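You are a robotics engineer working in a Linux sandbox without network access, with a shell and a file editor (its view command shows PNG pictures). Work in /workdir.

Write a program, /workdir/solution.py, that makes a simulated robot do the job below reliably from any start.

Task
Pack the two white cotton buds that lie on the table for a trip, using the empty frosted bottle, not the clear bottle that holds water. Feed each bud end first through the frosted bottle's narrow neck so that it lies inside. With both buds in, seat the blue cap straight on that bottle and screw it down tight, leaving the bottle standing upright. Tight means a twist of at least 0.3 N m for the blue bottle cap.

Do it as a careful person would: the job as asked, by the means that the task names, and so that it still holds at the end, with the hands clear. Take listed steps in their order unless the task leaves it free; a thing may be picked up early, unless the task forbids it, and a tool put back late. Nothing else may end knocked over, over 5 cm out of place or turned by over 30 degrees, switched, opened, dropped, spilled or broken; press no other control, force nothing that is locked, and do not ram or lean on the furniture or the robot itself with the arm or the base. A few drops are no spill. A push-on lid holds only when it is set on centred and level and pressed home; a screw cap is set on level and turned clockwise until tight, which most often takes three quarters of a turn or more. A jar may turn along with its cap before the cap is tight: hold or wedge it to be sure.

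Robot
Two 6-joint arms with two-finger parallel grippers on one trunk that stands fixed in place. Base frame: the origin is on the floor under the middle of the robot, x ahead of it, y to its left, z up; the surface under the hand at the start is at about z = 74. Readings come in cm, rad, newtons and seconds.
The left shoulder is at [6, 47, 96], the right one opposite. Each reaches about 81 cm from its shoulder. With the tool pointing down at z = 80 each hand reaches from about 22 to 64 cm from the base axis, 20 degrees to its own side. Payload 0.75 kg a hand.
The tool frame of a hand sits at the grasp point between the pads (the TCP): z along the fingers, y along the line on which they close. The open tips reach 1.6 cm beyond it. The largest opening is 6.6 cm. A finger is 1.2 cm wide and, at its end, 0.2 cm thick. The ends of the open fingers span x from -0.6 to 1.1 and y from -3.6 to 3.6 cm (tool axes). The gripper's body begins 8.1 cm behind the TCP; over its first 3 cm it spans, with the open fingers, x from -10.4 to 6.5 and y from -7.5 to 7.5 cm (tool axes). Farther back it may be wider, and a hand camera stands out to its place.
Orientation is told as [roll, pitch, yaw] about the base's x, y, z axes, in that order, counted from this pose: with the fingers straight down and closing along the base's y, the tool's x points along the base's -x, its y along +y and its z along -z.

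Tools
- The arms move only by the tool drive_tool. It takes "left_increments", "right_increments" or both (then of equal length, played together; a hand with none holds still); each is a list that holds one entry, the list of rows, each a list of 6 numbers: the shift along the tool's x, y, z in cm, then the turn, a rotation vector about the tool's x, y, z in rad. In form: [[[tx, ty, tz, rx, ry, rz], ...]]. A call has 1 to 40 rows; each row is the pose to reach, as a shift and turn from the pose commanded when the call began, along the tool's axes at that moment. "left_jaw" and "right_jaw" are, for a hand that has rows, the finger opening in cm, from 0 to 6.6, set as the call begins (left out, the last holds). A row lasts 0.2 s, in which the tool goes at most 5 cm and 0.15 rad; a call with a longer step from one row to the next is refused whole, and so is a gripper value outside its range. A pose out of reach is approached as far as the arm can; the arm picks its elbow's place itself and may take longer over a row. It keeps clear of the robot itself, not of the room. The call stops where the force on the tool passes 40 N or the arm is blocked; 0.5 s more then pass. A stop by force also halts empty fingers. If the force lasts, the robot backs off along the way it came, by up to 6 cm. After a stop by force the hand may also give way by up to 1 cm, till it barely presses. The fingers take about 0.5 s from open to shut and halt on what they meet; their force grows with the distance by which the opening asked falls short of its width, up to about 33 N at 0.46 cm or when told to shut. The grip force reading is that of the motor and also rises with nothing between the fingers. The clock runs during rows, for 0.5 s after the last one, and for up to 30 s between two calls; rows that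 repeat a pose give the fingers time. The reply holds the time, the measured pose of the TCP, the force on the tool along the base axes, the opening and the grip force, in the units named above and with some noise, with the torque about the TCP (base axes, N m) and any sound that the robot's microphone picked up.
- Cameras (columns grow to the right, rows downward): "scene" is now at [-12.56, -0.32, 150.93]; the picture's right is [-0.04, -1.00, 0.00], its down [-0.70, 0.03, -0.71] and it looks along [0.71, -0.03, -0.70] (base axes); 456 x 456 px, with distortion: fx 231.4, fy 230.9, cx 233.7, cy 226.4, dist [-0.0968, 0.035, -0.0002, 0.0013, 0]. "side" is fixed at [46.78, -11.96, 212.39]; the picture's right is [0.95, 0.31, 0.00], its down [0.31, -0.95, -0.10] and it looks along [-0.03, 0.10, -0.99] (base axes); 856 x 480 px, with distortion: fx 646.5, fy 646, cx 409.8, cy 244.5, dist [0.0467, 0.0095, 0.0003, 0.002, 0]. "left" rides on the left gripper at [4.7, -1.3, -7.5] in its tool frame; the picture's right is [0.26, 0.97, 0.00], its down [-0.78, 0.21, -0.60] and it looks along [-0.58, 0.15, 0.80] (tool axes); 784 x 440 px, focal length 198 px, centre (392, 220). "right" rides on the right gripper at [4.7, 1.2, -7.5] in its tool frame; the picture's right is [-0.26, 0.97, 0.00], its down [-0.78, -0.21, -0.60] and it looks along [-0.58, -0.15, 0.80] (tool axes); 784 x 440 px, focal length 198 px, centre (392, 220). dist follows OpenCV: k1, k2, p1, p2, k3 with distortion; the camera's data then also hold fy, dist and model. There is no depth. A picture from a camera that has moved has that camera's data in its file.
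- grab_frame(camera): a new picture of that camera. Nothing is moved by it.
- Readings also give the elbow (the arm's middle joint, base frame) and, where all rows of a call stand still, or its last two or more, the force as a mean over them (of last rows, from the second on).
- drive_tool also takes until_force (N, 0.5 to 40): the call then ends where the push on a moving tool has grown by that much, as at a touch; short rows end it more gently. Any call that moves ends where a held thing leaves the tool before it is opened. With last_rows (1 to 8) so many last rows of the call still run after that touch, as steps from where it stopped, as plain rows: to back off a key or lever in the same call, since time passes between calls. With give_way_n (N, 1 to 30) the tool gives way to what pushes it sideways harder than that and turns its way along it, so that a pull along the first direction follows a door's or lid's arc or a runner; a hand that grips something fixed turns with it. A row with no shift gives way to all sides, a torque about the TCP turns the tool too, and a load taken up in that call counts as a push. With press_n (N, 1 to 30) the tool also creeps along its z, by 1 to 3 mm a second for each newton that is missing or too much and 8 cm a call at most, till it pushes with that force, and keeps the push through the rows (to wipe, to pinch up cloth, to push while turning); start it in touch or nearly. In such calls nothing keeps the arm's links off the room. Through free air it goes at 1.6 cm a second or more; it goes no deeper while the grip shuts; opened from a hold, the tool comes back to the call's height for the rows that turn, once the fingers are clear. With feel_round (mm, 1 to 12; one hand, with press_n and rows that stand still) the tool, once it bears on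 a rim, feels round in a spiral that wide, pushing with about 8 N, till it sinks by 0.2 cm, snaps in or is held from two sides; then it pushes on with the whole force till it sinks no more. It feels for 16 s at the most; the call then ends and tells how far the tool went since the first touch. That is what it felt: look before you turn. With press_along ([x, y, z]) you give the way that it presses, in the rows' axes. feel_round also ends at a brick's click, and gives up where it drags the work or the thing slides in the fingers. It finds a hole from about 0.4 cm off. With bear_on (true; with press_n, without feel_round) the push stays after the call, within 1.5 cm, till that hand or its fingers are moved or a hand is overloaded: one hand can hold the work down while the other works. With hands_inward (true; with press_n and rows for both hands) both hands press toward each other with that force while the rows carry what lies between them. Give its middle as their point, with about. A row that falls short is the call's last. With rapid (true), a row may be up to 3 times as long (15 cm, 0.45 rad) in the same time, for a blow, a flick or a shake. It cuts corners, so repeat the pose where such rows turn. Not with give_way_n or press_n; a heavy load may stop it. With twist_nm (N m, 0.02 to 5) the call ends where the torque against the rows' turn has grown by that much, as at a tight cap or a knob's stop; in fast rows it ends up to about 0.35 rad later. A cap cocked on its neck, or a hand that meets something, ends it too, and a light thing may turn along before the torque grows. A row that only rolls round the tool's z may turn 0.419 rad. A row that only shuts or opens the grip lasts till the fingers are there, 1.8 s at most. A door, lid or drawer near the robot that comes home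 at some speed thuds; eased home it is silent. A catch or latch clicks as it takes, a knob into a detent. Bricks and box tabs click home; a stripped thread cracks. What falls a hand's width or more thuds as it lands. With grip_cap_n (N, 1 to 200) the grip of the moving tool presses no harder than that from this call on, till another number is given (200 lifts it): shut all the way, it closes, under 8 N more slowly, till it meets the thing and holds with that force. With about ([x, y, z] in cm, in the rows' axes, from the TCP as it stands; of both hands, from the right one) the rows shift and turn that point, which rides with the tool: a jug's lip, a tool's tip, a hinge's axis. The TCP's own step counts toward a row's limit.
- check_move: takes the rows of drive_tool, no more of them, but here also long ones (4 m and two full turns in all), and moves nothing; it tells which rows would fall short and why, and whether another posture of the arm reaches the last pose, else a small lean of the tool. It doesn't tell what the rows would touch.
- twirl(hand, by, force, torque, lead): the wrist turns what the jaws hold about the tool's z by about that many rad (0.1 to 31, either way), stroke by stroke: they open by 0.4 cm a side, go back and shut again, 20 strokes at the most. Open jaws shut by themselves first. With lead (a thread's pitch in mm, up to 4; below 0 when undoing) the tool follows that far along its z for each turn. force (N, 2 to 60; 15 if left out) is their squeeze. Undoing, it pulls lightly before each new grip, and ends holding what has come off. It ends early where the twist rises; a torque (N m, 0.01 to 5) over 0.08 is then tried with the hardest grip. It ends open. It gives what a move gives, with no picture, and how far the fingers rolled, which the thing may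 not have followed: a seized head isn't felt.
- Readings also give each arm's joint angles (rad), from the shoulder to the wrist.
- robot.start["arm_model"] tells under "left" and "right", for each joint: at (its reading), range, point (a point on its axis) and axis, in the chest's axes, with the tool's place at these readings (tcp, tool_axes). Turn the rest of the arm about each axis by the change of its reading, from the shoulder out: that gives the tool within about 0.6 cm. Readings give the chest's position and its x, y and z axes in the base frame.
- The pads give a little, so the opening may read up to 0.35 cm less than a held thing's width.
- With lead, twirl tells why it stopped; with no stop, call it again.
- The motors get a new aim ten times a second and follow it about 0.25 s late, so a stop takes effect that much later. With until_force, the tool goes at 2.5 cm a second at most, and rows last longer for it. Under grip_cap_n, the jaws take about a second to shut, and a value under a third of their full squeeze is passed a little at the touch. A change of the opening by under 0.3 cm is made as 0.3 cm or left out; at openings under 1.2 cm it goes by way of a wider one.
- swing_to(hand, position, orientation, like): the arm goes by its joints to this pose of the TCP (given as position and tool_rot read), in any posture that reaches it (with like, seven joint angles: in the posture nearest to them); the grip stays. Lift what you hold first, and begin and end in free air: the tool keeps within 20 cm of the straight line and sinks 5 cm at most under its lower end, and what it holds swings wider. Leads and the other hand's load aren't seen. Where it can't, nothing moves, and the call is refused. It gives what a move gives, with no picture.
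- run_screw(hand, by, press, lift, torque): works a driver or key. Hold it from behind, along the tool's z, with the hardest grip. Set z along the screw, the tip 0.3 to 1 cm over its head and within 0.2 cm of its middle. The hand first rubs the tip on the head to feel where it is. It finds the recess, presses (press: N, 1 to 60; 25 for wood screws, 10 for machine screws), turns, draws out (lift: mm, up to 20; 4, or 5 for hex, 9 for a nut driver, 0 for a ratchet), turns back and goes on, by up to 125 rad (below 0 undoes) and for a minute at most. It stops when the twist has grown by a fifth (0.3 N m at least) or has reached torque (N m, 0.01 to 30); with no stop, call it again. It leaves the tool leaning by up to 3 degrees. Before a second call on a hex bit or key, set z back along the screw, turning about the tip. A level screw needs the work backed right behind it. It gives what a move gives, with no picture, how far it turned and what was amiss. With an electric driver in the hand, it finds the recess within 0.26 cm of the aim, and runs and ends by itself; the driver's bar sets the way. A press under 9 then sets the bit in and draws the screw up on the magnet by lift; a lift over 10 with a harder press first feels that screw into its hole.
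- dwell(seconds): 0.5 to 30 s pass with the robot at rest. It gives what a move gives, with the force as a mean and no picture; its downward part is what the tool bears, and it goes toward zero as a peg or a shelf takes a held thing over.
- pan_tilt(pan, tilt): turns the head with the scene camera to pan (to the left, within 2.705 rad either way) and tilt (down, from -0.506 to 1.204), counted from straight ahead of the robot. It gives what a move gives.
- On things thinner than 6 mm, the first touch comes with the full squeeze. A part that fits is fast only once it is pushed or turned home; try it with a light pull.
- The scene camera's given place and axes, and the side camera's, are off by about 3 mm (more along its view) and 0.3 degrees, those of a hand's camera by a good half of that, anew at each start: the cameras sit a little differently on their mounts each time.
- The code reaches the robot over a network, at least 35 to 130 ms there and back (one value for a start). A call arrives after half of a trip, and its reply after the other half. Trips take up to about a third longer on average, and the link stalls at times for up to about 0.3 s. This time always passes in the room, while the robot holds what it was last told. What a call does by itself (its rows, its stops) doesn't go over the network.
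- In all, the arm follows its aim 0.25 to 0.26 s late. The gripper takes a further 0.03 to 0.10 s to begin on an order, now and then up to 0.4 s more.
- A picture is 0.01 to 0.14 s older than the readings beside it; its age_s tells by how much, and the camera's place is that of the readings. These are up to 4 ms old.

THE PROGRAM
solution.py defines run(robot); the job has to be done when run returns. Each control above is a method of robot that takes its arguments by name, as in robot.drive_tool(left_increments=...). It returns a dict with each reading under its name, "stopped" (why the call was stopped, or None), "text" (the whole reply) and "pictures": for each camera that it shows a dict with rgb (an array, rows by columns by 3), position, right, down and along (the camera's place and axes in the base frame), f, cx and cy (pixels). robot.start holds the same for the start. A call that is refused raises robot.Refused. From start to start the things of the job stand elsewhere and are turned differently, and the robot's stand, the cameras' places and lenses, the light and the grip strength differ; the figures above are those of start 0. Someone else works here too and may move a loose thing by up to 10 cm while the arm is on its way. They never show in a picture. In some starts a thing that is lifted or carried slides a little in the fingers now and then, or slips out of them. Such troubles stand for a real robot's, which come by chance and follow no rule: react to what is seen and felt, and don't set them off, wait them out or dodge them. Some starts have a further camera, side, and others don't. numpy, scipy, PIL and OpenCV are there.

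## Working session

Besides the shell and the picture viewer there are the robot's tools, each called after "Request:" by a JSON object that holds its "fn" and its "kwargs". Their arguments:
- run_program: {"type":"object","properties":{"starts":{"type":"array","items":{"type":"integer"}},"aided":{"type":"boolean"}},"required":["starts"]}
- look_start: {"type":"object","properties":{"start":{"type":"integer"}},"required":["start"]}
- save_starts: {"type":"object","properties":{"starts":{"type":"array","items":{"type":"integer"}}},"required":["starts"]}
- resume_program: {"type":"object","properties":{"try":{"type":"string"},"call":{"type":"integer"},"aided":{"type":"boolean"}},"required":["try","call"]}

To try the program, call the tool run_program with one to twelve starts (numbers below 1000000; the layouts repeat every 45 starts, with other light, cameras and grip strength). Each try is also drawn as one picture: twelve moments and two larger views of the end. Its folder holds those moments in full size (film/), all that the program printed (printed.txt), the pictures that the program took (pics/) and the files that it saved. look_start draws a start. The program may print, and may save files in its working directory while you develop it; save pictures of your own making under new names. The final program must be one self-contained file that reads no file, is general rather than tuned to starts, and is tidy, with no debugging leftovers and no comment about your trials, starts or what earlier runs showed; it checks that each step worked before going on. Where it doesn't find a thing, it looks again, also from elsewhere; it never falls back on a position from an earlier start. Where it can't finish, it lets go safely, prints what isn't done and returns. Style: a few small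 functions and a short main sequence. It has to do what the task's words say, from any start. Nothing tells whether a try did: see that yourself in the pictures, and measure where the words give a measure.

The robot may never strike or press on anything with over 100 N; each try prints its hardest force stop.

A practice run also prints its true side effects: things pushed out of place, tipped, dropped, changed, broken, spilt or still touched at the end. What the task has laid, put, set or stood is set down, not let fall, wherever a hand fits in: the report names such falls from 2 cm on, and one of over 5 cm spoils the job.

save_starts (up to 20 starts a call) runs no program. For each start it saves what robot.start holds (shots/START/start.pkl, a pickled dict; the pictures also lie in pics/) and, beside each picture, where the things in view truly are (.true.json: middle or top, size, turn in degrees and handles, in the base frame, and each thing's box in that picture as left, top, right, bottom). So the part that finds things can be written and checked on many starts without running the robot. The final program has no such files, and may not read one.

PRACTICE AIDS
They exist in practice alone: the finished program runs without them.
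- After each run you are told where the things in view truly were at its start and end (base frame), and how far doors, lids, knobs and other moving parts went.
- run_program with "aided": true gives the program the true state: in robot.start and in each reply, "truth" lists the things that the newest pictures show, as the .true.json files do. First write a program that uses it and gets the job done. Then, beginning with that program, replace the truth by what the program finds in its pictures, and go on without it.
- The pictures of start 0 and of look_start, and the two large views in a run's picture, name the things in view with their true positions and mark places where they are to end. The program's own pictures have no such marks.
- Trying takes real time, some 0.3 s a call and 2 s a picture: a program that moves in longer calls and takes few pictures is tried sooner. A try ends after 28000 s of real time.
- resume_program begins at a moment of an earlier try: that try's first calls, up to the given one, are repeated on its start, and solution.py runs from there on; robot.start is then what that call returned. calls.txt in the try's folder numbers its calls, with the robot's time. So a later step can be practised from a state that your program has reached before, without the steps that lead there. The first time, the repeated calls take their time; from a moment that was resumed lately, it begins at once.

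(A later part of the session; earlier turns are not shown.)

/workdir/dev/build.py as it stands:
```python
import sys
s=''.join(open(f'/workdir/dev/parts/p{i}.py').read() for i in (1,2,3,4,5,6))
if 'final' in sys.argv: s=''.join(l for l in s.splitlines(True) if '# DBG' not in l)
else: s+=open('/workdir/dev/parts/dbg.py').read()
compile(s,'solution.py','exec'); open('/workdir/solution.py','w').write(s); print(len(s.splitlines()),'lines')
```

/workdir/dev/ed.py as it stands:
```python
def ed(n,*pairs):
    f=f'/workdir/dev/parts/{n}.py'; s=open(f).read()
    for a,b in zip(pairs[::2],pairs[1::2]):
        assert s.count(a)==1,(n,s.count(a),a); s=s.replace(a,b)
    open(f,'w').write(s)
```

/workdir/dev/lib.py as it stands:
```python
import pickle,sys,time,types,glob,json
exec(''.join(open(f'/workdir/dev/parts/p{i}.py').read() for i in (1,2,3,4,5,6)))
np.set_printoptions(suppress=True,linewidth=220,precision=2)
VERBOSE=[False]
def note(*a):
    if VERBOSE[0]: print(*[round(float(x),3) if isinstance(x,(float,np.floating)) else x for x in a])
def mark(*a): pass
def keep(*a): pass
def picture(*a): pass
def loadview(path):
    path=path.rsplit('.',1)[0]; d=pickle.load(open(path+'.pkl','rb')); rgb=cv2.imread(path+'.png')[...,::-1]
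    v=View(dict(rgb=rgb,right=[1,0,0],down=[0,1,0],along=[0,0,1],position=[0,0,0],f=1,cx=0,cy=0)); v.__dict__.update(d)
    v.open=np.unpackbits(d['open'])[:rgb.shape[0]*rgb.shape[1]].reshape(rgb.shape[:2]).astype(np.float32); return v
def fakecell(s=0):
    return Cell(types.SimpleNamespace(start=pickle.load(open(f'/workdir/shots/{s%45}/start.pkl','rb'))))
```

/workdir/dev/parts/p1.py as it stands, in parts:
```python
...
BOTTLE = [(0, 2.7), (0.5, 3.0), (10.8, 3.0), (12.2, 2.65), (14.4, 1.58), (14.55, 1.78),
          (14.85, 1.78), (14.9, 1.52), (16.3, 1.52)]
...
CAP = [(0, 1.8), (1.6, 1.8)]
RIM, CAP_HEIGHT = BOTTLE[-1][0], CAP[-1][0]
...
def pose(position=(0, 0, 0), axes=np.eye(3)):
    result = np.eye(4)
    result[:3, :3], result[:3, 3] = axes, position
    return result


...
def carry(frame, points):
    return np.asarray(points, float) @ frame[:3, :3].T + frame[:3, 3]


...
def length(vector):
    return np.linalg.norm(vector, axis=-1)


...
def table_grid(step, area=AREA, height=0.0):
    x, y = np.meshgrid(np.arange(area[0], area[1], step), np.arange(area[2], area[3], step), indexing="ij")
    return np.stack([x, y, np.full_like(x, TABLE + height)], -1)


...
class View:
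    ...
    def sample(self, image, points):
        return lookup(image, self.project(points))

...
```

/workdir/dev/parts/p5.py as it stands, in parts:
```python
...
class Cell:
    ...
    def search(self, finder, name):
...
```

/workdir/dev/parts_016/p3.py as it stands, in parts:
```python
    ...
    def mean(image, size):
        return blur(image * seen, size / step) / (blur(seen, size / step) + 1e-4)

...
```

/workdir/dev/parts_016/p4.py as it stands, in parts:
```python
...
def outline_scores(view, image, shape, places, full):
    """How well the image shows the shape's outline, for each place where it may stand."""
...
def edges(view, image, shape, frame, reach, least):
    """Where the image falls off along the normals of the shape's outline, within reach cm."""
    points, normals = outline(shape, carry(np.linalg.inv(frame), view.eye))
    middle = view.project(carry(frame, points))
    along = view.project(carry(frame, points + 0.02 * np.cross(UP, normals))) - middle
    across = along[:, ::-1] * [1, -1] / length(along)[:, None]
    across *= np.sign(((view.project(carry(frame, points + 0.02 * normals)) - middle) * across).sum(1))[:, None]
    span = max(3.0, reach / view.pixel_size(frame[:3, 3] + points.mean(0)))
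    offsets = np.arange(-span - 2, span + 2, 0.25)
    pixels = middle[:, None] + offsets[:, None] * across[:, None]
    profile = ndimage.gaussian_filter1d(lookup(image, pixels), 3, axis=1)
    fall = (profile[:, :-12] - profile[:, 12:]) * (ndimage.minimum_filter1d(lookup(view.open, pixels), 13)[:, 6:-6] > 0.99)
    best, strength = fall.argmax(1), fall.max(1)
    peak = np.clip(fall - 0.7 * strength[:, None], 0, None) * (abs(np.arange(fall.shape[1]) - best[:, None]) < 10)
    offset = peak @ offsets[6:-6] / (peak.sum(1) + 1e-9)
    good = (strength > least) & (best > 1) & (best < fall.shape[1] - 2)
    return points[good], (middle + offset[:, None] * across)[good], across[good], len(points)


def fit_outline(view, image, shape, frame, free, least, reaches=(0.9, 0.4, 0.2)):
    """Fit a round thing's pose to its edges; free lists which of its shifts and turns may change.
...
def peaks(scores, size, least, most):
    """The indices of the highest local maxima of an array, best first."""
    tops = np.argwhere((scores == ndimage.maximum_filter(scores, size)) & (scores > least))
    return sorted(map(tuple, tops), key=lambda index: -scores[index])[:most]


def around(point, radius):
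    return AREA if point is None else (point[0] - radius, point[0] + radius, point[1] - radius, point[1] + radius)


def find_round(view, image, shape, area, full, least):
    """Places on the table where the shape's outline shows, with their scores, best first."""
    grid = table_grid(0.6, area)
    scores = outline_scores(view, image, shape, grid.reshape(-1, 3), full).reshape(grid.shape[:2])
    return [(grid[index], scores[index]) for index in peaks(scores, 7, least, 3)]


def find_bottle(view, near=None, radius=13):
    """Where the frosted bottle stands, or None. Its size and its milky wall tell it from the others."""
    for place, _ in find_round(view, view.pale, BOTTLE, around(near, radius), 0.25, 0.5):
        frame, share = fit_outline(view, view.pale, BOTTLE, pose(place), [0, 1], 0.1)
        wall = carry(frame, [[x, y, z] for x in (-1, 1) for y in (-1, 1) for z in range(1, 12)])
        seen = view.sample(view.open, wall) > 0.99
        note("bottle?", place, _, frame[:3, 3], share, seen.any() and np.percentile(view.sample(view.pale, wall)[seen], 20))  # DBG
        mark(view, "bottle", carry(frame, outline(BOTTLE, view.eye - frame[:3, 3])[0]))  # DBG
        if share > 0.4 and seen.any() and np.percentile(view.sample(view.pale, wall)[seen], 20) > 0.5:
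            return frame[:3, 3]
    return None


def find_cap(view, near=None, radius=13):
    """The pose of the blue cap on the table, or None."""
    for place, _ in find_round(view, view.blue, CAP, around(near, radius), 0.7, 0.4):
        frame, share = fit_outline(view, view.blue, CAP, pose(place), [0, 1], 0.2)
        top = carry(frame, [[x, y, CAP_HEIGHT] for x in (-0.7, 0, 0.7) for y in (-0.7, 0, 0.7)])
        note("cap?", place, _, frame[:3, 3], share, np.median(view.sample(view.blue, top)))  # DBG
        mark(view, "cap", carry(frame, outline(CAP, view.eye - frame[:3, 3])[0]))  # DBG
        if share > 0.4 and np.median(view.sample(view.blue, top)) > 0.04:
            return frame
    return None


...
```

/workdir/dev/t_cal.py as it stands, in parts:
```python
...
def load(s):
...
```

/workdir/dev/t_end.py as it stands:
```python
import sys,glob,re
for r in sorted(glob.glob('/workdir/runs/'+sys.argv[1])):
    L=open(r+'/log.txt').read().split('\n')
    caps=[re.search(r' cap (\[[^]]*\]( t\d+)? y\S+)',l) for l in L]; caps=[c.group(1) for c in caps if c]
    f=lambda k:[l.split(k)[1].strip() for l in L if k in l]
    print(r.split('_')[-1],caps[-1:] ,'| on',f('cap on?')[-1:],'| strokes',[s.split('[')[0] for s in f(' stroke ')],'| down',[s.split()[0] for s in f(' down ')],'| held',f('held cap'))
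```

```bash
cd /workdir/dev; ./lc 021_start93 'cap\?|hover|TROUBLE|view.*(left|right)' 150 | head -30; echo; ./lg 021_start32 'TROUBLE|bottle\?|view|miss' 210 | grep -B7 -A3 TROUBLE; echo; ./lg 021_start31 'TROUBLE|held|view|pinched|miss' 200 | grep -B5 -A2 TROUBLE; echo; ./lg 021_start118 'TROUBLE|held|view|pinched|miss|>>|grip' 200 | grep -B5 -A3 TROUBLE; python t_end.py '021*'
```

```text
 275.3 #164 view 043_right cap [40.0, -14.3, 74.8] y-180.0 bottle [47.5, -13.5, 82.1] y79.0
 277.3 #166 cap? [ 39.8 -14. 74. ] 1.0 [ 39.62 -13.89 74. ] 1.0 0.086
 286.2 #171 view 046_right cap [40.0, -14.3, 74.8] y-180.0 bottle [47.5, -13.5, 82.1] y79.0
 286.2 #171 cap? [ 39.22 -13.69 74. ] 0.815 [ 39.35 -13.93 74. ] 0.898 0.044
 286.2 #171 hover right 0.276 0.0 [ 39.01 -14.28 75.99] [ 0.45 0.46 -0.76] [ 0.8 0.54 2.18 -0.03 -0.34 0.03]
 290.8 #175 view 047_right cap [40.0, -14.3, 74.8] y-180.0 bottle [47.5, -13.5, 82.1] y79.0
 290.8 #175 cap? [ 39.55 -13.73 74. ] 0.705 [ 39.47 -13.94 74. ] 0.603 -0.003
 290.8 #175 TROUBLE the cap has been moved 
 304.8 #183 view 049_right cap [40.0, -14.3, 74.8] y-180.0 bottle [47.5, -13.5, 82.1] y79.0
 306.7 #185 cap? [ 39.8 -14. 74. ] 1.0 [ 39.65 -13.91 74. ] 1.0 0.08
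 315.6 #190 view 052_right cap [40.0, -14.3, 74.8] y-180.0 bottle [47.5, -13.5, 82.1] y79.0
 315.6 #190 cap? [ 39.25 -13.71 74. ] 0.827 [ 39.38 -13.92 74. ] 0.889 0.043
 315.6 #190 hover right 0.268 0.0 [ 39.04 -14.27 75.99] [ 0.45 0.46 -0.76] [ 0.8 0.54 2.18 -0.02 -0.34 0.03]
 320.2 #194 view 053_right cap [40.0, -14.3, 74.8] y-180.0 bottle [47.5, -13.5, 82.1] y79.0
 320.2 #194 cap? [ 38.98 -13.72 74. ] 0.724 [ 39.44 -13.97 74. ] 0.63 0.013
 320.2 #194 TROUBLE the cap has been moved 
 333.8 #202 view 055_right cap [40.0, -14.3, 74.8] y-180.0 bottle [47.5, -13.5, 82.1] y79.0
 335.8 #204 cap? [ 39.8 -14. 74. ] 1.0 [ 39.65 -13.91 74. ] 1.0 0.082
 344.7 #209 view 058_right cap [40.0, -14.3, 74.8] y-180.0 bottle [47.5, -13.5, 82.1] y79.0
 344.7 #209 cap? [ 39.25 -13.71 74. ] 0.82 [ 39.4 -13.91 74. ] 0.86 0.05
 344.7 #209 hover right 0.248 0.0 [ 39.05 -14.26 75.99] [ 0.45 0.46 -0.76] [ 0.8 0.54 2.18 -0.02 -0.34 0.03]
 349.2 #213 view 059_right cap [40.0, -14.3, 74.8] y-180.0 bottle [47.5, -13.5, 82.1] y79.0
 349.2 #213 cap? [ 39. -13.71 74. ] 0.723 [ 39.39 -14. 74. ] 0.616 0.008
 349.2 #213 TROUBLE the cap has been moved 
 362.8 #221 view 061_right cap [40.0, -14.3, 74.8] y-180.0 bottle [47.5, -13.5, 82.1] y79.0
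 364.7 #223 cap? [ 39.8 -14. 74. ] 1.0 [ 39.65 -13.92 74. ] 1.0 0.084
 373.6 #228 view 064_right cap [40.0, -14.3, 74.8] y-180.0 bottle [47.5, -13.5, 82.1] y79.0
 373.6 #228 cap? [ 39.25 -13.72 74. ] 0.825 [ 39.38 -13.93 74. ] 0.891 0.045
 373.6 #228 hover right 0.269 0.0 [ 39.03 -14.28 75.99] [ 0.45 0.46 -0.76] [ 0.8 0.54 2.18 -0.02 -0.34 0.03]
 379.5 #233 view 065_right cap [40.0, -14.3, 74.8] y-180.0 bottle [47.5, -13.5, 82.1] y79.0

 271.4 #160 bottle? [ 46.79 -13.74 74. ] 0.967 [ 46.87 -13.59 74. ] 0.956 0.682
 273.4 #162 view 043_scene bud [45.4, -14.2, 78.0] t85 bud [46.7, -13.6, 78.1] t90 bottle [46.6, -13.5, 82.1] y47.0
 273.4 #163 view 044_scene bud [45.4, -14.2, 78.0] t85 bud [46.7, -13.6, 78.1] t90 bottle [46.6, -13.5, 82.1] y47.0
 282.9 #167 view 045_right cap [35.0, -2.6, 74.8] y-180.0 bud [45.4, -14.2, 78.0] t85 bud [46.7, -13.6, 78.1] t90 bottle [46.6, -13.5, 82.1] y47.0
 289.2 #172 view 046_right cap [35.0, -2.6, 74.8] y-180.0 bud [45.4, -14.2, 78.0] t85 bud [46.7, -13.6, 78.1] t90 bottle [46.6, -13.5, 82.1] y47.0
 314.1 #182 view 047_left cap [35.1, -23.1, 101.9] y-77.0 bud [45.4, -14.2, 78.0] t85 bud [46.7, -13.6, 78.1] t90 bottle [46.6, -13.5, 82.1] y47.0
 314.1 #182 bottle? [ 44.67 -10.39 74. ] 0.695 [ 46.59 -13.08 74. ] 0.34 0.802
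 314.1 #182 TROUBLE the bottle is not seen where it stood 
 337.9 #192 view 048_scene bud [45.4, -14.2, 78.0] t85 bud [46.7, -13.6, 78.1] t90 bottle [46.6, -13.5, 82.1] y47.0
 337.9 #192 bottle? [ 46.4 -13.4 74. ] 0.983 [ 46.58 -13.33 74. ] 1.0 0.748
 342.9 #195 view 049_right cap [35.0, -2.5, 74.8] y-180.0 bud [45.4, -14.2, 78.0] t85 bud [46.7, -13.6, 78.1] t90 bottle [46.6, -13.5, 82.1] y47.0

 114.6 #73 view 022_left bud [35.0, -0.1] bud [42.9, 28.5] bottle [47.0, -13.2, 82.2] y-161.0
 118.1 #76 view 023_left cap [31.1, -13.0, 74.8] y-180.0 bud [35.0, -0.1] bud [48.0, 31.0] bottle [47.0, -13.2, 82.2] y-161.0
 132.1 #84 pinched [ 0.03 -0.04 0.06] 0.41 6.6
 135.3 #87 view 024_left cap [31.1, -13.0, 74.8] y-180.0 bud [35.0, -0.1] bud [48.0, 31.0, 77.5] bottle [47.0, -13.2, 82.2] y-161.0
 135.3 #87 held? -0.005 [-0.1] [-0.19] 2.8 [ 5.85 -1.71 1.37] [ 0.92 -0.39 -0. ]
 135.3 #87 TROUBLE the bud is not seen in the fingers 
 155.4 #97 view 025_scene bud [35.0, -0.1] bud [47.9, 31.1] bottle [47.0, -13.2, 82.2] y-161.0
 155.4 #98 view 026_scene bud [35.0, -0.1] bud [47.9, 31.1] bottle [47.0, -13.2, 82.2] y-161.0

 50.6 #43 view 014_scene cap [35.0, -30.4, 74.8] y180.0 bud [44.3, -6.0] bud [27.0, 1.2] bottle [37.2, -10.9, 82.1] y-138.0
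 50.6 #44 view 015_scene cap [35.0, -30.4, 74.8] y180.0 bud [44.3, -6.0] bud [27.0, 1.2] bottle [37.2, -10.9, 82.1] y-138.0
 69.7 #48 view 016_right cap [35.0, -30.4, 74.8] y180.0 bud [44.3, -6.0] bud [27.0, 1.2] bottle [37.2, -10.9, 82.1] y-138.0
 81.7 #57 view 017_right cap [35.0, -30.4, 74.8] y180.0 bud [44.3, -6.0] bud [27.0, 1.2] bottle [37.2, -10.9, 82.1] y-138.0
 95.6 #65 >> drive_tool stopped in row 5 (right hand): the held thing left the tool
 95.6 #65 TROUBLE the right arm fell short: stopped in row 5 (right hand): the held thing left the tool 
 104.7 #70 view 018_scene cap [35.0, -30.4, 74.8] y180.0 bud [44.3, -6.0] bud [26.9, 1.6] bottle [37.2, -10.9, 82.1] y-138.0
 104.7 #71 view 019_scene cap [35.0, -30.4, 74.8] y180.0 bud [44.3, -6.0] bud [26.9, 1.6] bottle [37.2, -10.9, 82.1] y-138.0
 115.0 #76 view 020_left cap [35.0, -30.4, 74.8] y180.0 bud [44.3, -6.0] bud [26.9, 1.6] bottle [37.2, -10.9, 82.1] y-138.0
start103 ['[48.4, -13.3, 89.9] y31.0'] | on ['0.4 15.059 0.915'] | strokes ['True 15.51 2.039 '] | down ['0.15', '0.3'] | held ['[-0.24 -0.06  0.  ] 0.651']
start118 ['[37.0, -10.1, 89.9] y83.0'] | on ['0.386 14.954 0.947'] | strokes ['True 14.887 1.974 '] | down ['0.15', '0.3', '0.45', '0.6'] | held ['[ 0.03  0.06 -0.  ] 0.559']
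start29 ['[47.1, -13.0, 89.9] y43.0'] | on ['0.402 14.448 1.0'] | strokes ['True 14.987 2.147 '] | down ['0.15'] | held ['[ 0.05 -0.06  0.  ] 0.564']
start30 ['[47.0, -12.1, 89.9] y45.0'] | on ['0.411 15.025 0.983'] | strokes ['True 15.112 2.196 '] | down ['0.15', '0.3'] | held ['[-0.04 -0.05  0.  ] 0.541']
start31 ['[46.2, -12.5, 89.9] y54.0'] | on ['0.415 15.005 0.889'] | strokes ['True 15.04 2.066 '] | down ['0.15'] | held ['[-0.05 -0.06  0.  ] 0.609']
start32 ['[46.5, -12.7, 89.9] y53.0'] | on ['0.349 15.113 0.958'] | strokes ['True 14.83 2.082 '] | down ['0.15', '0.3'] | held ['[-0.26 -0.09  0.  ] 0.624']
start34 ['[46.4, -12.6, 89.9] y23.0'] | on ['0.404 14.957 0.982'] | strokes ['False 14.899 2.508 ', 'True 14.902 -0.199 '] | down ['0.15'] | held ['[0.33 0.01 0.  ] 0.544']
start35 ['[48.0, -12.8, 89.9] y-48.0'] | on ['0.422 15.0 0.982'] | strokes ['True 14.969 2.03 '] | down ['0.15'] | held ['[ 0.06 -0.02  0.  ] 0.604']
start37 ['[34.1, -6.6, 89.9] y145.0'] | on ['0.298 15.111 0.898'] | strokes ['True 15.259 2.089 '] | down ['0.15'] | held ['[-0.3  -0.02 -0.  ] 0.632']
start90 ['[33.0, -3.8, 89.9] y82.0'] | on ['0.503 15.095 0.91'] | strokes ['True 15.283 2.178 '] | down ['0.15', '0.3', '0.45'] | held ['[ 0.06  0.03 -0.  ] 0.459']
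start93 ['[40.0, -14.3, 74.8] y-180.0'] | on ['-0.147 14.56 0.729'] | strokes [] | down [] | held []
start95 ['[47.1, -13.6, 89.9] y27.0'] | on ['0.397 14.893 0.991'] | strokes ['True 14.983 2.173 '] | down ['0.15', '0.3', '0.45'] | held ['[-0.18  0.14 -0.  ] 0.566']
```

```bash
cd /workdir/dev; cat sheet.py; python sheet.py 021_start93 046_right 047_right 021_start32/047_left 021_start31/024_left
```

```text
import sys,cv2,numpy as np,glob,os
# sheet.py run tag[:x0,y0,x1,y1[,zoom]] ...   (tag prefix; '+' before a tag draws marks)
run=glob.glob('/workdir/runs/'+sys.argv[1])[0]; ims=[]
M=[l.split() for l in open(run+'/marks.txt')] if os.path.exists(run+'/marks.txt') else []
for a in sys.argv[2:]:
    r=run
    if '/' in a: r,a=a.split('/'); r=glob.glob('/workdir/runs/'+r)[0]
    if os.path.exists(r+'/marks.txt'): M=[l.split() for l in open(r+'/marks.txt')]
    tag,*box=a.split(':'); m=tag.startswith('+'); tag=tag.lstrip('+')
    f=sorted(glob.glob(f'{r}/v/{int(tag):03d}_*.png'))[0]; im=cv2.imread(f); name=os.path.basename(f)[:-4]
    b=[float(v) for v in box[0].split(',')] if box else [0,0,im.shape[1],im.shape[0]]
    z=b[4] if len(b)>4 else 1; x0,y0,x1,y1=map(int,b[:4])
    im=cv2.resize(im[y0:y1,x0:x1],None,fx=z,fy=z,interpolation=cv2.INTER_CUBIC)
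    if m:
        for l in M:
            if l[0]==name:
                for p in np.array(l[2:],float).reshape(-1,2): cv2.circle(im,tuple(int(v) for v in (p-[x0,y0]+.5)*z),3 if l[1]=='held' else 0,(0,255,0),1)
    cv2.putText(im,name,(3,14),0,.5,(0,255,255),1); ims.append(im)
W=1570; rows=[[]]
for im in ims:
    if sum(i.shape[1] for i in rows[-1])+im.shape[1]>W: rows.append([])
    rows[-1].append(im)
W=max(sum(i.shape[1] for i in r) for r in rows); out=[]
for r in rows:
    h=max(i.shape[0] for i in r); x=np.hstack([np.pad(i,((0,h-i.shape[0]),(0,0),(0,0))) for i in r]); out.append(np.pad(x,((0,0),(0,W-x.shape[1]),(0,0))))
cv2.imwrite('/tmp/a.png',np.vstack(out))Traceback (most recent call last):
  File "/workdir/dev/sheet.py", line 10, in <module>
    f=sorted(glob.glob(f'{r}/v/{int(tag):03d}_*.png'))[0]; im=cv2.imread(f); name=os.path.basename(f)[:-4]
                                ~~~^^^^^
ValueError: invalid literal for int() with base 10: '046_right'
```

View /tmp/a.png

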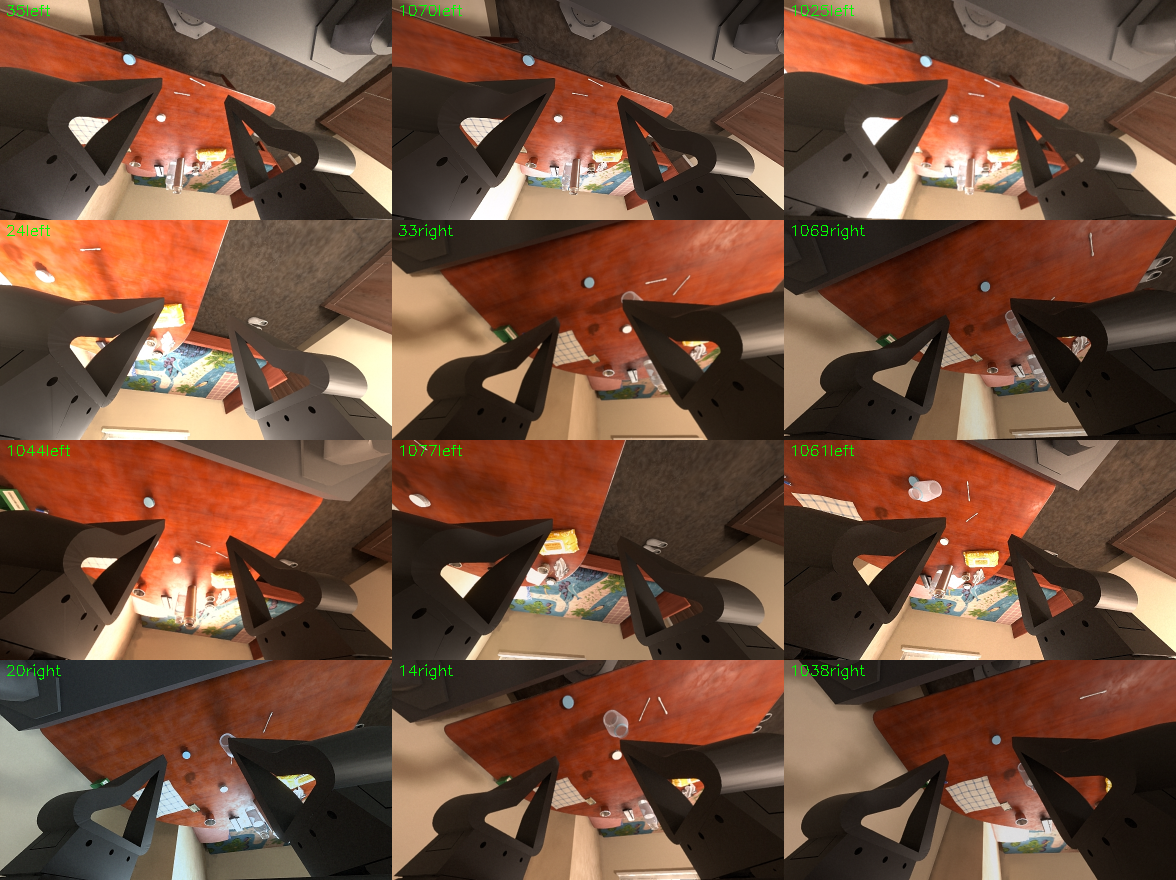

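```bash
cd /workdir/dev; python sheet.py 021_start93 046 047 021_start32/+047 021_start31/+024
```

```text
(no output)
```

View /tmp/a.png

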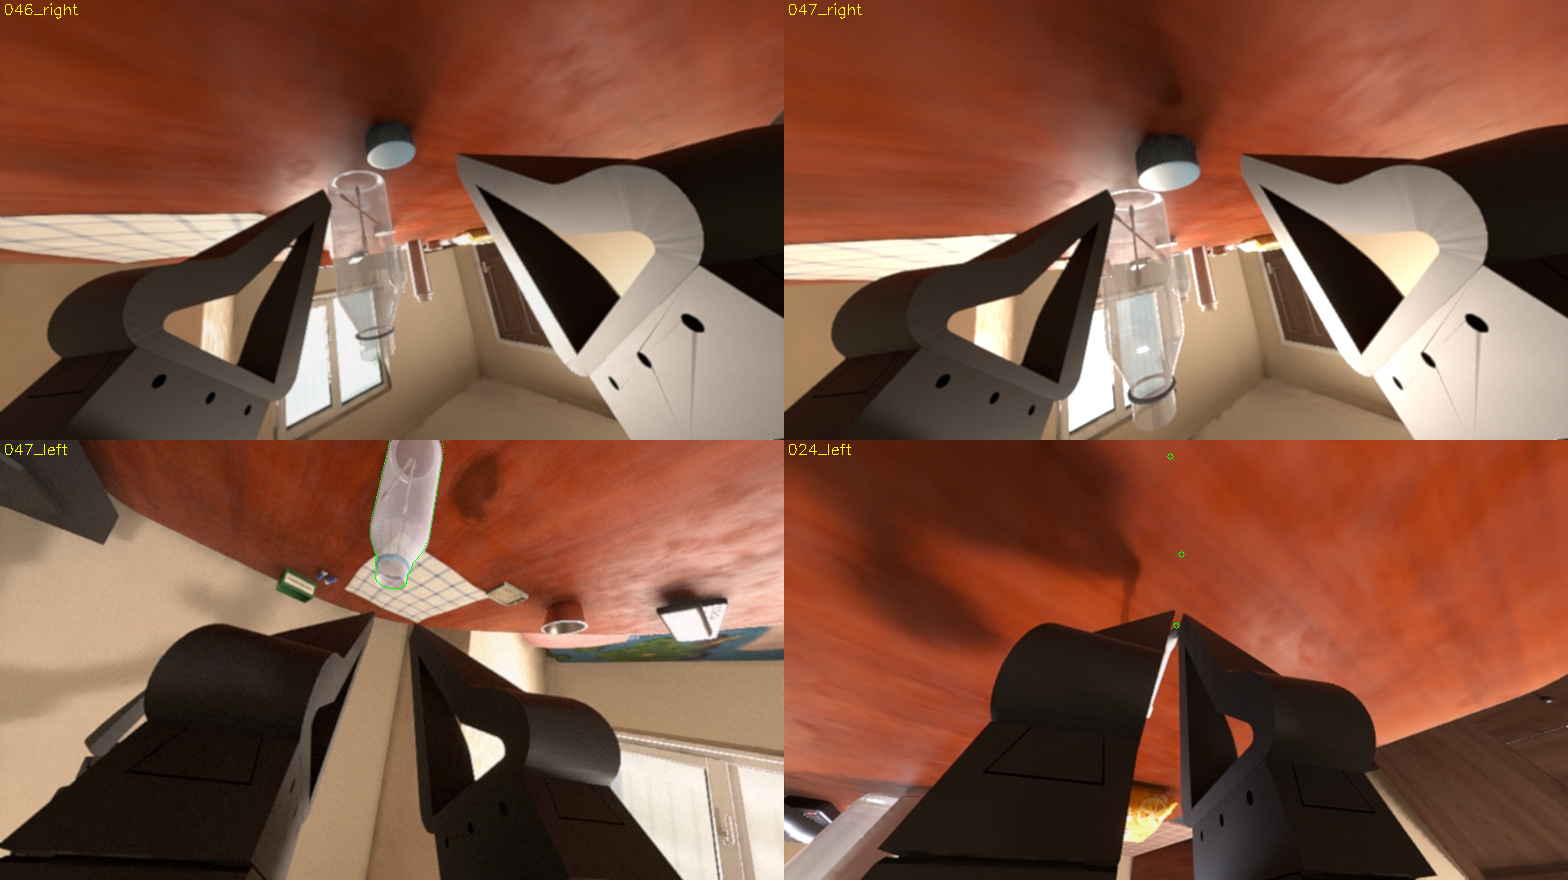

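```bash
cd /workdir/dev; cat > t_capcol.py <<'E'
from lib import *
R=[]
for r in sorted(glob.glob('/workdir/runs/01[56]_*')+glob.glob('/workdir/runs/021_*'))[int(sys.argv[1])::2]:
    for f in sorted(glob.glob(r+'/v/*.pkl'))[13:]:
        d=pickle.load(open(f,'rb')); T=[t for t in d['truth'] or [] if 'bottle cap' in t['name'] and t['centre'][2]<75]
        if not T or (f.endswith('scene.pkl') and int(f[-13:-10])%4): continue
        v=loadview(f)
        for t in T:
            c=np.array([*t['centre'][:2],74.])
            fr,share=fit_outline(v,v.blue,CAP,pose(c),[0,1],.2)
            if share<.4 or length(fr[:3,3]-c)>1.2: continue
            top=carry(fr,[[x,y,CAP_HEIGHT] for x in(-.7,0,.7) for y in(-.7,0,.7)])
            body=carry(fr,[[x,y,z] for x in(-.8,0,.8) for y in(-.8,0,.8) for z in (.3,.8,1.3)])
            R.append((f[14:],t['name'][0],t['size'],np.median(v.sample(v.blue,top)),*np.percentile(v.sample(v.blue,body),[50,75,90]),length(c-v.eye),share))
pickle.dump(R,open('/tmp/cc%s.pkl'%sys.argv[1],'wb'))
E
(OMP_NUM_THREADS=1 timeout 560 python t_capcol.py 0 & OMP_NUM_THREADS=1 timeout 560 python t_capcol.py 1; wait); cat > /tmp/c3.py <<'E'
import pickle,numpy as np
np.set_printoptions(suppress=True,precision=3,linewidth=200)
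R=sum((pickle.load(open('/tmp/cc%d.pkl'%i,'rb')) for i in(0,1)),[])
for k in 'bw':
    S=[r for r in R if r[1]==k]; A=np.array([r[3:] for r in S]); print(k,len(S),S[0][2]); print(np.percentile(A,[0,1,5,50,95,99,100],axis=0))
    for r in sorted(S,key=lambda r:r[5]*(1 if k=='b' else -1))[:10]: print(r[0],np.array(r[3:]))
E
python /tmp/c3.py
```

```text
b 627 [3.6, 3.6, 1.6]
[[ -0.309  -0.178  -0.168  -0.102  12.495   0.404]
 [ -0.109  -0.107  -0.075   0.005  12.681   0.415]
 [  0.      0.      0.057   0.092  12.933   0.471]
 [  0.158   0.159   0.173   0.181  35.231   1.   ]
 [  0.236   0.239   0.247   0.249  93.363   1.   ]
 [  0.259   0.258   0.263   0.271  97.205   1.   ]
 [  0.275   0.273   0.284   0.299 103.527   1.   ]]
016_start112/v/033_left.pkl [-0.178 -0.178 -0.168 -0.102 37.386  0.405]
016_start93/v/037_right.pkl [-0.125 -0.126 -0.122  0.094 16.327  0.436]
016_start93/v/043_right.pkl [-0.124 -0.127 -0.115  0.131 16.764  0.43 ]
016_start93/v/050_left.pkl [-0.1   -0.104 -0.098 -0.088 48.669  1.   ]
021_start93/v/022_left.pkl [-0.113 -0.105 -0.09  -0.066 40.22   0.993]
016_start93/v/072_left.pkl [-0.095 -0.098 -0.09  -0.082 48.659  1.   ]
016_start93/v/022_left.pkl [-0.117 -0.108 -0.087 -0.077 40.094  1.   ]
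016_start93/v/023_left.pkl [-0.072 -0.056 -0.04  -0.025 38.537  0.878]
021_start93/v/023_left.pkl [-0.005 -0.083 -0.031 -0.011 38.514  0.867]
016_start93/v/065_right.pkl [-0.122 -0.122 -0.028  0.13  17.106  0.439]
w 420 [4.3, 4.3, 1.7]
[[ -0.209  -0.346  -0.194  -0.187  19.713   0.402]
 [ -0.179  -0.242  -0.15   -0.145  27.119   0.418]
 [ -0.114  -0.154  -0.105  -0.095  35.53    0.443]
 [ -0.005  -0.018  -0.003  -0.001  47.238   0.747]
 [  0.054   0.028   0.052   0.053 110.414   1.   ]
 [  0.147   0.143   0.146   0.16  119.136   1.   ]
 [  0.175   0.175   0.178   0.18  120.007   1.   ]]
016_start93/v/072_left.pkl [ 0.175  0.175  0.178  0.18  39.628  0.764]
016_start93/v/050_left.pkl [ 0.169  0.169  0.173  0.177 39.713  0.736]
021_start93/v/035_left.pkl [ 0.166  0.165  0.166  0.168 40.162  0.5  ]
016_start93/v/049_left.pkl [ 0.163  0.162  0.163  0.166 47.495  0.627]
016_start93/v/071_left.pkl [ 0.148  0.144  0.147  0.153 47.477  0.593]
021_start93/v/034_left.pkl [ 0.141  0.138  0.142  0.145 40.149  0.508]
021_start93/v/038_left.pkl [ 0.142  0.138  0.14   0.144 40.095  0.508]
016_start93/v/038_left.pkl [ 0.135  0.136  0.139  0.142 40.332  0.508]
016_start113/v/060_right.pkl [ 0.099  0.068  0.127  0.142 44.733  0.458]
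021_start93/v/037_left.pkl [ 0.095  0.097  0.098  0.1   40.114  0.5  ]<string>:580: RuntimeWarning: invalid value encountered in divide
<string>:580: RuntimeWarning: invalid value encountered in divide
```

```bash
cd /workdir/dev; cat >> /tmp/c3.py <<'E'
print()
for k in 'bw':
    A=np.array([r[3:] for r in R if r[1]==k])
    for lo,hi in((0,15),(15,20),(20,25),(25,35),(35,60),(60,200)):
        B=A[(A[:,4]>lo)&(A[:,4]<=hi)]
        if len(B): print(k,lo,hi,len(B),'share',np.percentile(B[:,5],[0,5,50,95,100]),'top>.04',(B[:,0]>.04).mean().round(2),'b75>.04',(B[:,2]>.04).mean().round(2),'b75>.06',(B[:,2]>.06).mean().round(2))
E
python /tmp/c3.py | tail -12
```

```text
021_start93/v/037_left.pkl [ 0.095  0.097  0.098  0.1   40.114  0.5  ]

b 0 15 58 share [0.606 0.617 1.    1.    1.   ] top>.04 0.9 b75>.04 0.9 b75>.06 0.9
b 15 20 66 share [0.43  0.498 0.991 1.    1.   ] top>.04 0.94 b75>.04 0.95 b75>.06 0.95
b 20 25 10 share [0.451 0.453 0.943 1.    1.   ] top>.04 0.9 b75>.04 1.0 b75>.06 1.0
b 25 35 169 share [0.404 0.425 0.981 1.    1.   ] top>.04 0.85 b75>.04 0.96 b75>.06 0.95
b 35 60 279 share [0.405 0.835 1.    1.    1.   ] top>.04 0.93 b75>.04 0.96 b75>.06 0.94
b 60 200 45 share [0.43 0.87 1.   1.   1.  ] top>.04 1.0 b75>.04 1.0 b75>.06 0.98
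w 15 20 1 share [0.459 0.459 0.459 0.459 0.459] top>.04 0.0 b75>.04 0.0 b75>.06 0.0
w 25 35 19 share [0.42  0.423 0.5   0.757 0.783] top>.04 0.21 b75>.04 0.21 b75>.06 0.16
w 35 60 328 share [0.402 0.441 0.719 1.    1.   ] top>.04 0.07 b75>.04 0.07 b75>.06 0.04
w 60 200 72 share [0.61  0.724 1.    1.    1.   ] top>.04 0.0 b75>.04 0.0 b75>.06 0.0
```

```bash
cd /workdir/dev; cat > /tmp/e.py <<'E'
from ed import ed
ed('p4','''    across = along[:, ::-1] * [1, -1] / length(along)[:, None]''','''    across = along[:, ::-1] * [1, -1] / (length(along)[:, None] + 1e-9)''',
'''def find_round(view, image, shape, area, full, least):
    """Places on the table where the shape's outline shows, with their scores, best first."""
    grid = table_grid(0.6, area)
    scores = outline_scores(view, image, shape, grid.reshape(-1, 3), full).reshape(grid.shape[:2])
    return [(grid[index], scores[index]) for index in peaks(scores, 7, least, 3)]


def find_bottle(view, near=None, radius=13):''','''def find_round(view, image, shape, near, full, least):
    """Places on the table where the shape's outline shows, best first, and last the expected one."""
    grid = table_grid(0.6, around(near, 13))
    scores = outline_scores(view, image, shape, grid.reshape(-1, 3), full).reshape(grid.shape[:2])
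    return [grid[index] for index in peaks(scores, 7, least, 3)] + ([] if near is None else [near])


def find_bottle(view, near=None):''',
'''    for place, _ in find_round(view, view.pale, BOTTLE, around(near, radius), 0.25, 0.5):''','''    for place in find_round(view, view.pale, BOTTLE, near, 0.25, 0.5):''',
'''note("bottle?", place, _, frame''','''note("bottle?", place, frame''',
'''def find_cap(view, near=None, radius=13):
    """The pose of the blue cap on the table, or None."""
    for place, _ in find_round(view, view.blue, CAP, around(near, radius), 0.7, 0.4):
        frame, share = fit_outline(view, view.blue, CAP, pose(place), [0, 1], 0.2)
        top = carry(frame, [[x, y, CAP_HEIGHT] for x in (-0.7, 0, 0.7) for y in (-0.7, 0, 0.7)])
        note("cap?", place, _, frame[:3, 3], share, np.median(view.sample(view.blue, top)))  # DBG
''','''def find_cap(view, near=None):
    """The pose of the blue cap on the table, or None. Its colour tells it from the white one; from near by, its size."""
    for place in find_round(view, view.blue, CAP, near, 0.7, 0.4):
        frame, share = fit_outline(view, view.blue, CAP, pose(place), [0, 1], 0.2)
        body = carry(frame, list(itertools.product((-0.8, 0, 0.8), (-0.8, 0, 0.8), (0.3, 0.8, 1.3))))
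        blue, close = np.percentile(view.sample(view.blue, body), 75) > 0.05, length(place - view.eye) < 21
        note("cap?", place, frame[:3, 3], share, np.percentile(view.sample(view.blue, body), 75))  # DBG
''','''        if share > 0.4 and np.median(view.sample(view.blue, top)) > 0.04:''','''        if (blue and share > 0.4) or (close and share > 0.55):''')
E
PYTHONPATH=. python /tmp/e.py; grep -n "find_bottle(\|find_cap(\|find_round(" parts/p*.py | grep -v "^parts/p4"; cat > /tmp/t.py <<'E'
from lib import *
VERBOSE[0]=True
v=loadview('/workdir/runs/021_start32/v/047_left.pkl'); print(find_bottle(v,np.array([46.7,-13.4,74])))
for t in ('046','047','053'):
    v=loadview(f'/workdir/runs/021_start93/v/{t}_right.pkl'); print(find_cap(v,np.array([39.4,-13.9,74])) is not None)
E
PYTHONPATH=. python /tmp/t.py
```

```text
parts/p5.py:86:    place = find_bottle(view, cell.bottle)
parts/p5.py:252:        things = [t[:3, 3] for t in [thing, find_cap(view)] + find_buds(view) if t is not None]
parts/p5.py:404:    again = find_cap(arm.look(), cap[:3, 3])Traceback (most recent call last):
  File "/tmp/t.py", line 1, in <module>
    from lib import *
  File "/workdir/dev/lib.py", line 2, in <module>
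    exec(''.join(open(f'/workdir/dev/parts/p{i}.py').read() for i in (1,2,3,4,5,6)))
    ~~~~^^^^^^^^^^^^^^^^^^^^^^^^^^^^^^^^^^^^^^^^^^^^^^^^^^^^^^^^^^^^^^^^^^^^^^^^^^^^
  File "<string>", line 10, in <module>
ModuleNotFoundError: No module named 'cv2'
```

```bash
cd /workdir/dev; PYTHONPATH=.:$PYTHONPATH python /tmp/t.py
```

```text
bottle? [ 45.1 -10.8  74. ] [ 46.7  -13.23  74.  ] 0.432 0.8
[ 46.7  -13.23  74.  ]
cap? [ 39.  -13.7  74. ] [ 39.35 -13.93  74.  ] 0.898 0.07
True
cap? [ 39.  -13.7  74. ] [ 39.47 -13.94  74.  ] 0.618 0.015
True
cap? [ 39.  -13.7  74. ] [ 39.44 -13.97  74.  ] 0.63 0.026
True
```

```bash
cd /workdir/dev; cat > t_share.py <<'E'
import glob,re,numpy as np
R=[]
for r in sorted(glob.glob('/workdir/runs/01[56]_*')+glob.glob('/workdir/runs/02*')):
    tr=None
    for l in open(r+'/log.txt'):
        if ' view ' in l:
            tag=l.split()[3]; m=re.search(r'bottle \[([^\]]*)\]',l); tr=np.array(eval(m.group(1))) if m else None
        if 'bottle?' in l and tr is not None:
            g=re.findall(r'\[([^\]]*)\]',l); p=np.array(g[1].split(),float); rest=l.split(']')[-1].split()
            R.append((r[14:],tag,np.linalg.norm(p[:2]-tr[:2]),float(rest[0]),float(rest[1]) if rest[1]!='False' else 0))
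for cam in('scene','left','right'):
    A=np.array([r[2:] for r in R if r[1].endswith(cam)]); ok=A[:,0]<1.5
    print(cam,ok.sum(),np.percentile(A[ok,1],[0,1,5,25,50]).round(2),'wall',np.percentile(A[ok,2],[0,1,5,50]).round(2),'wrong',A[~ok].round(2)[:8].tolist())
for r in sorted([r for r in R if r[2]<1.5],key=lambda r:r[3])[:14]: print(r)
E
python t_share.py
```

```text
scene 278 [0.8  0.86 0.91 0.99 1.  ] wall [0.64 0.65 0.67 0.73] wrong []
left 86 [0.34 0.45 0.53 0.68 0.76] wall [0.44 0.47 0.51 0.8 ] wrong []
right 375 [0.63 0.66 0.72 0.85 0.95] wall [0.57 0.58 0.6  0.67] wrong []
('021_start32', '047_left', np.float64(0.42011903075199997), 0.34, 0.802)
('021_start32', '054_left', np.float64(0.2640075756488825), 0.473, 0.803)
('016_start113', '051_left', np.float64(0.8099382692526614), 0.511, 0.805)
('016_start99', '048_left', np.float64(0.4418144406874881), 0.515, 0.83)
('016_start113', '040_left', np.float64(0.8381527307120078), 0.526, 0.788)
('016_start95', '071_left', np.float64(0.5964059020499394), 0.528, 0.851)
('016_start113', '039_left', np.float64(0.8190848551890102), 0.536, 0.786)
('016_start113', '038_left', np.float64(0.7874642849044007), 0.552, 0.791)
('021_start95', '051_left', np.float64(0.6660330322138681), 0.557, 0.845)
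('016_start95', '047_left', np.float64(0.6940461079784215), 0.561, 0.845)
('015_start117', '047_left', np.float64(0.34205262752973864), 0.565, 1.008)
('016_start101', '047_left', np.float64(0.49396356140913766), 0.575, 0.89)
('021_start31', '041_left', np.float64(0.9968951800465264), 0.624, 0.828)
('021_start95', '060_right', np.float64(0.25495097567964337), 0.626, 0.701)
```

```bash
cd /workdir/dev; cat > /tmp/e.py <<'E'
from ed import ed
ed('p4','''        if share > 0.4 and seen.any() and np.percentile(view.sample(view.pale, wall)[seen], 20) > 0.5:
''','''        milky = seen.any() and np.percentile(view.sample(view.pale, wall)[seen], 20) > 0.5
        if milky and share > (0.4 if near is None else 0.3):
''')
E
PYTHONPATH=.:$PYTHONPATH python /tmp/e.py; python build.py
```

```text
1453 lines
```

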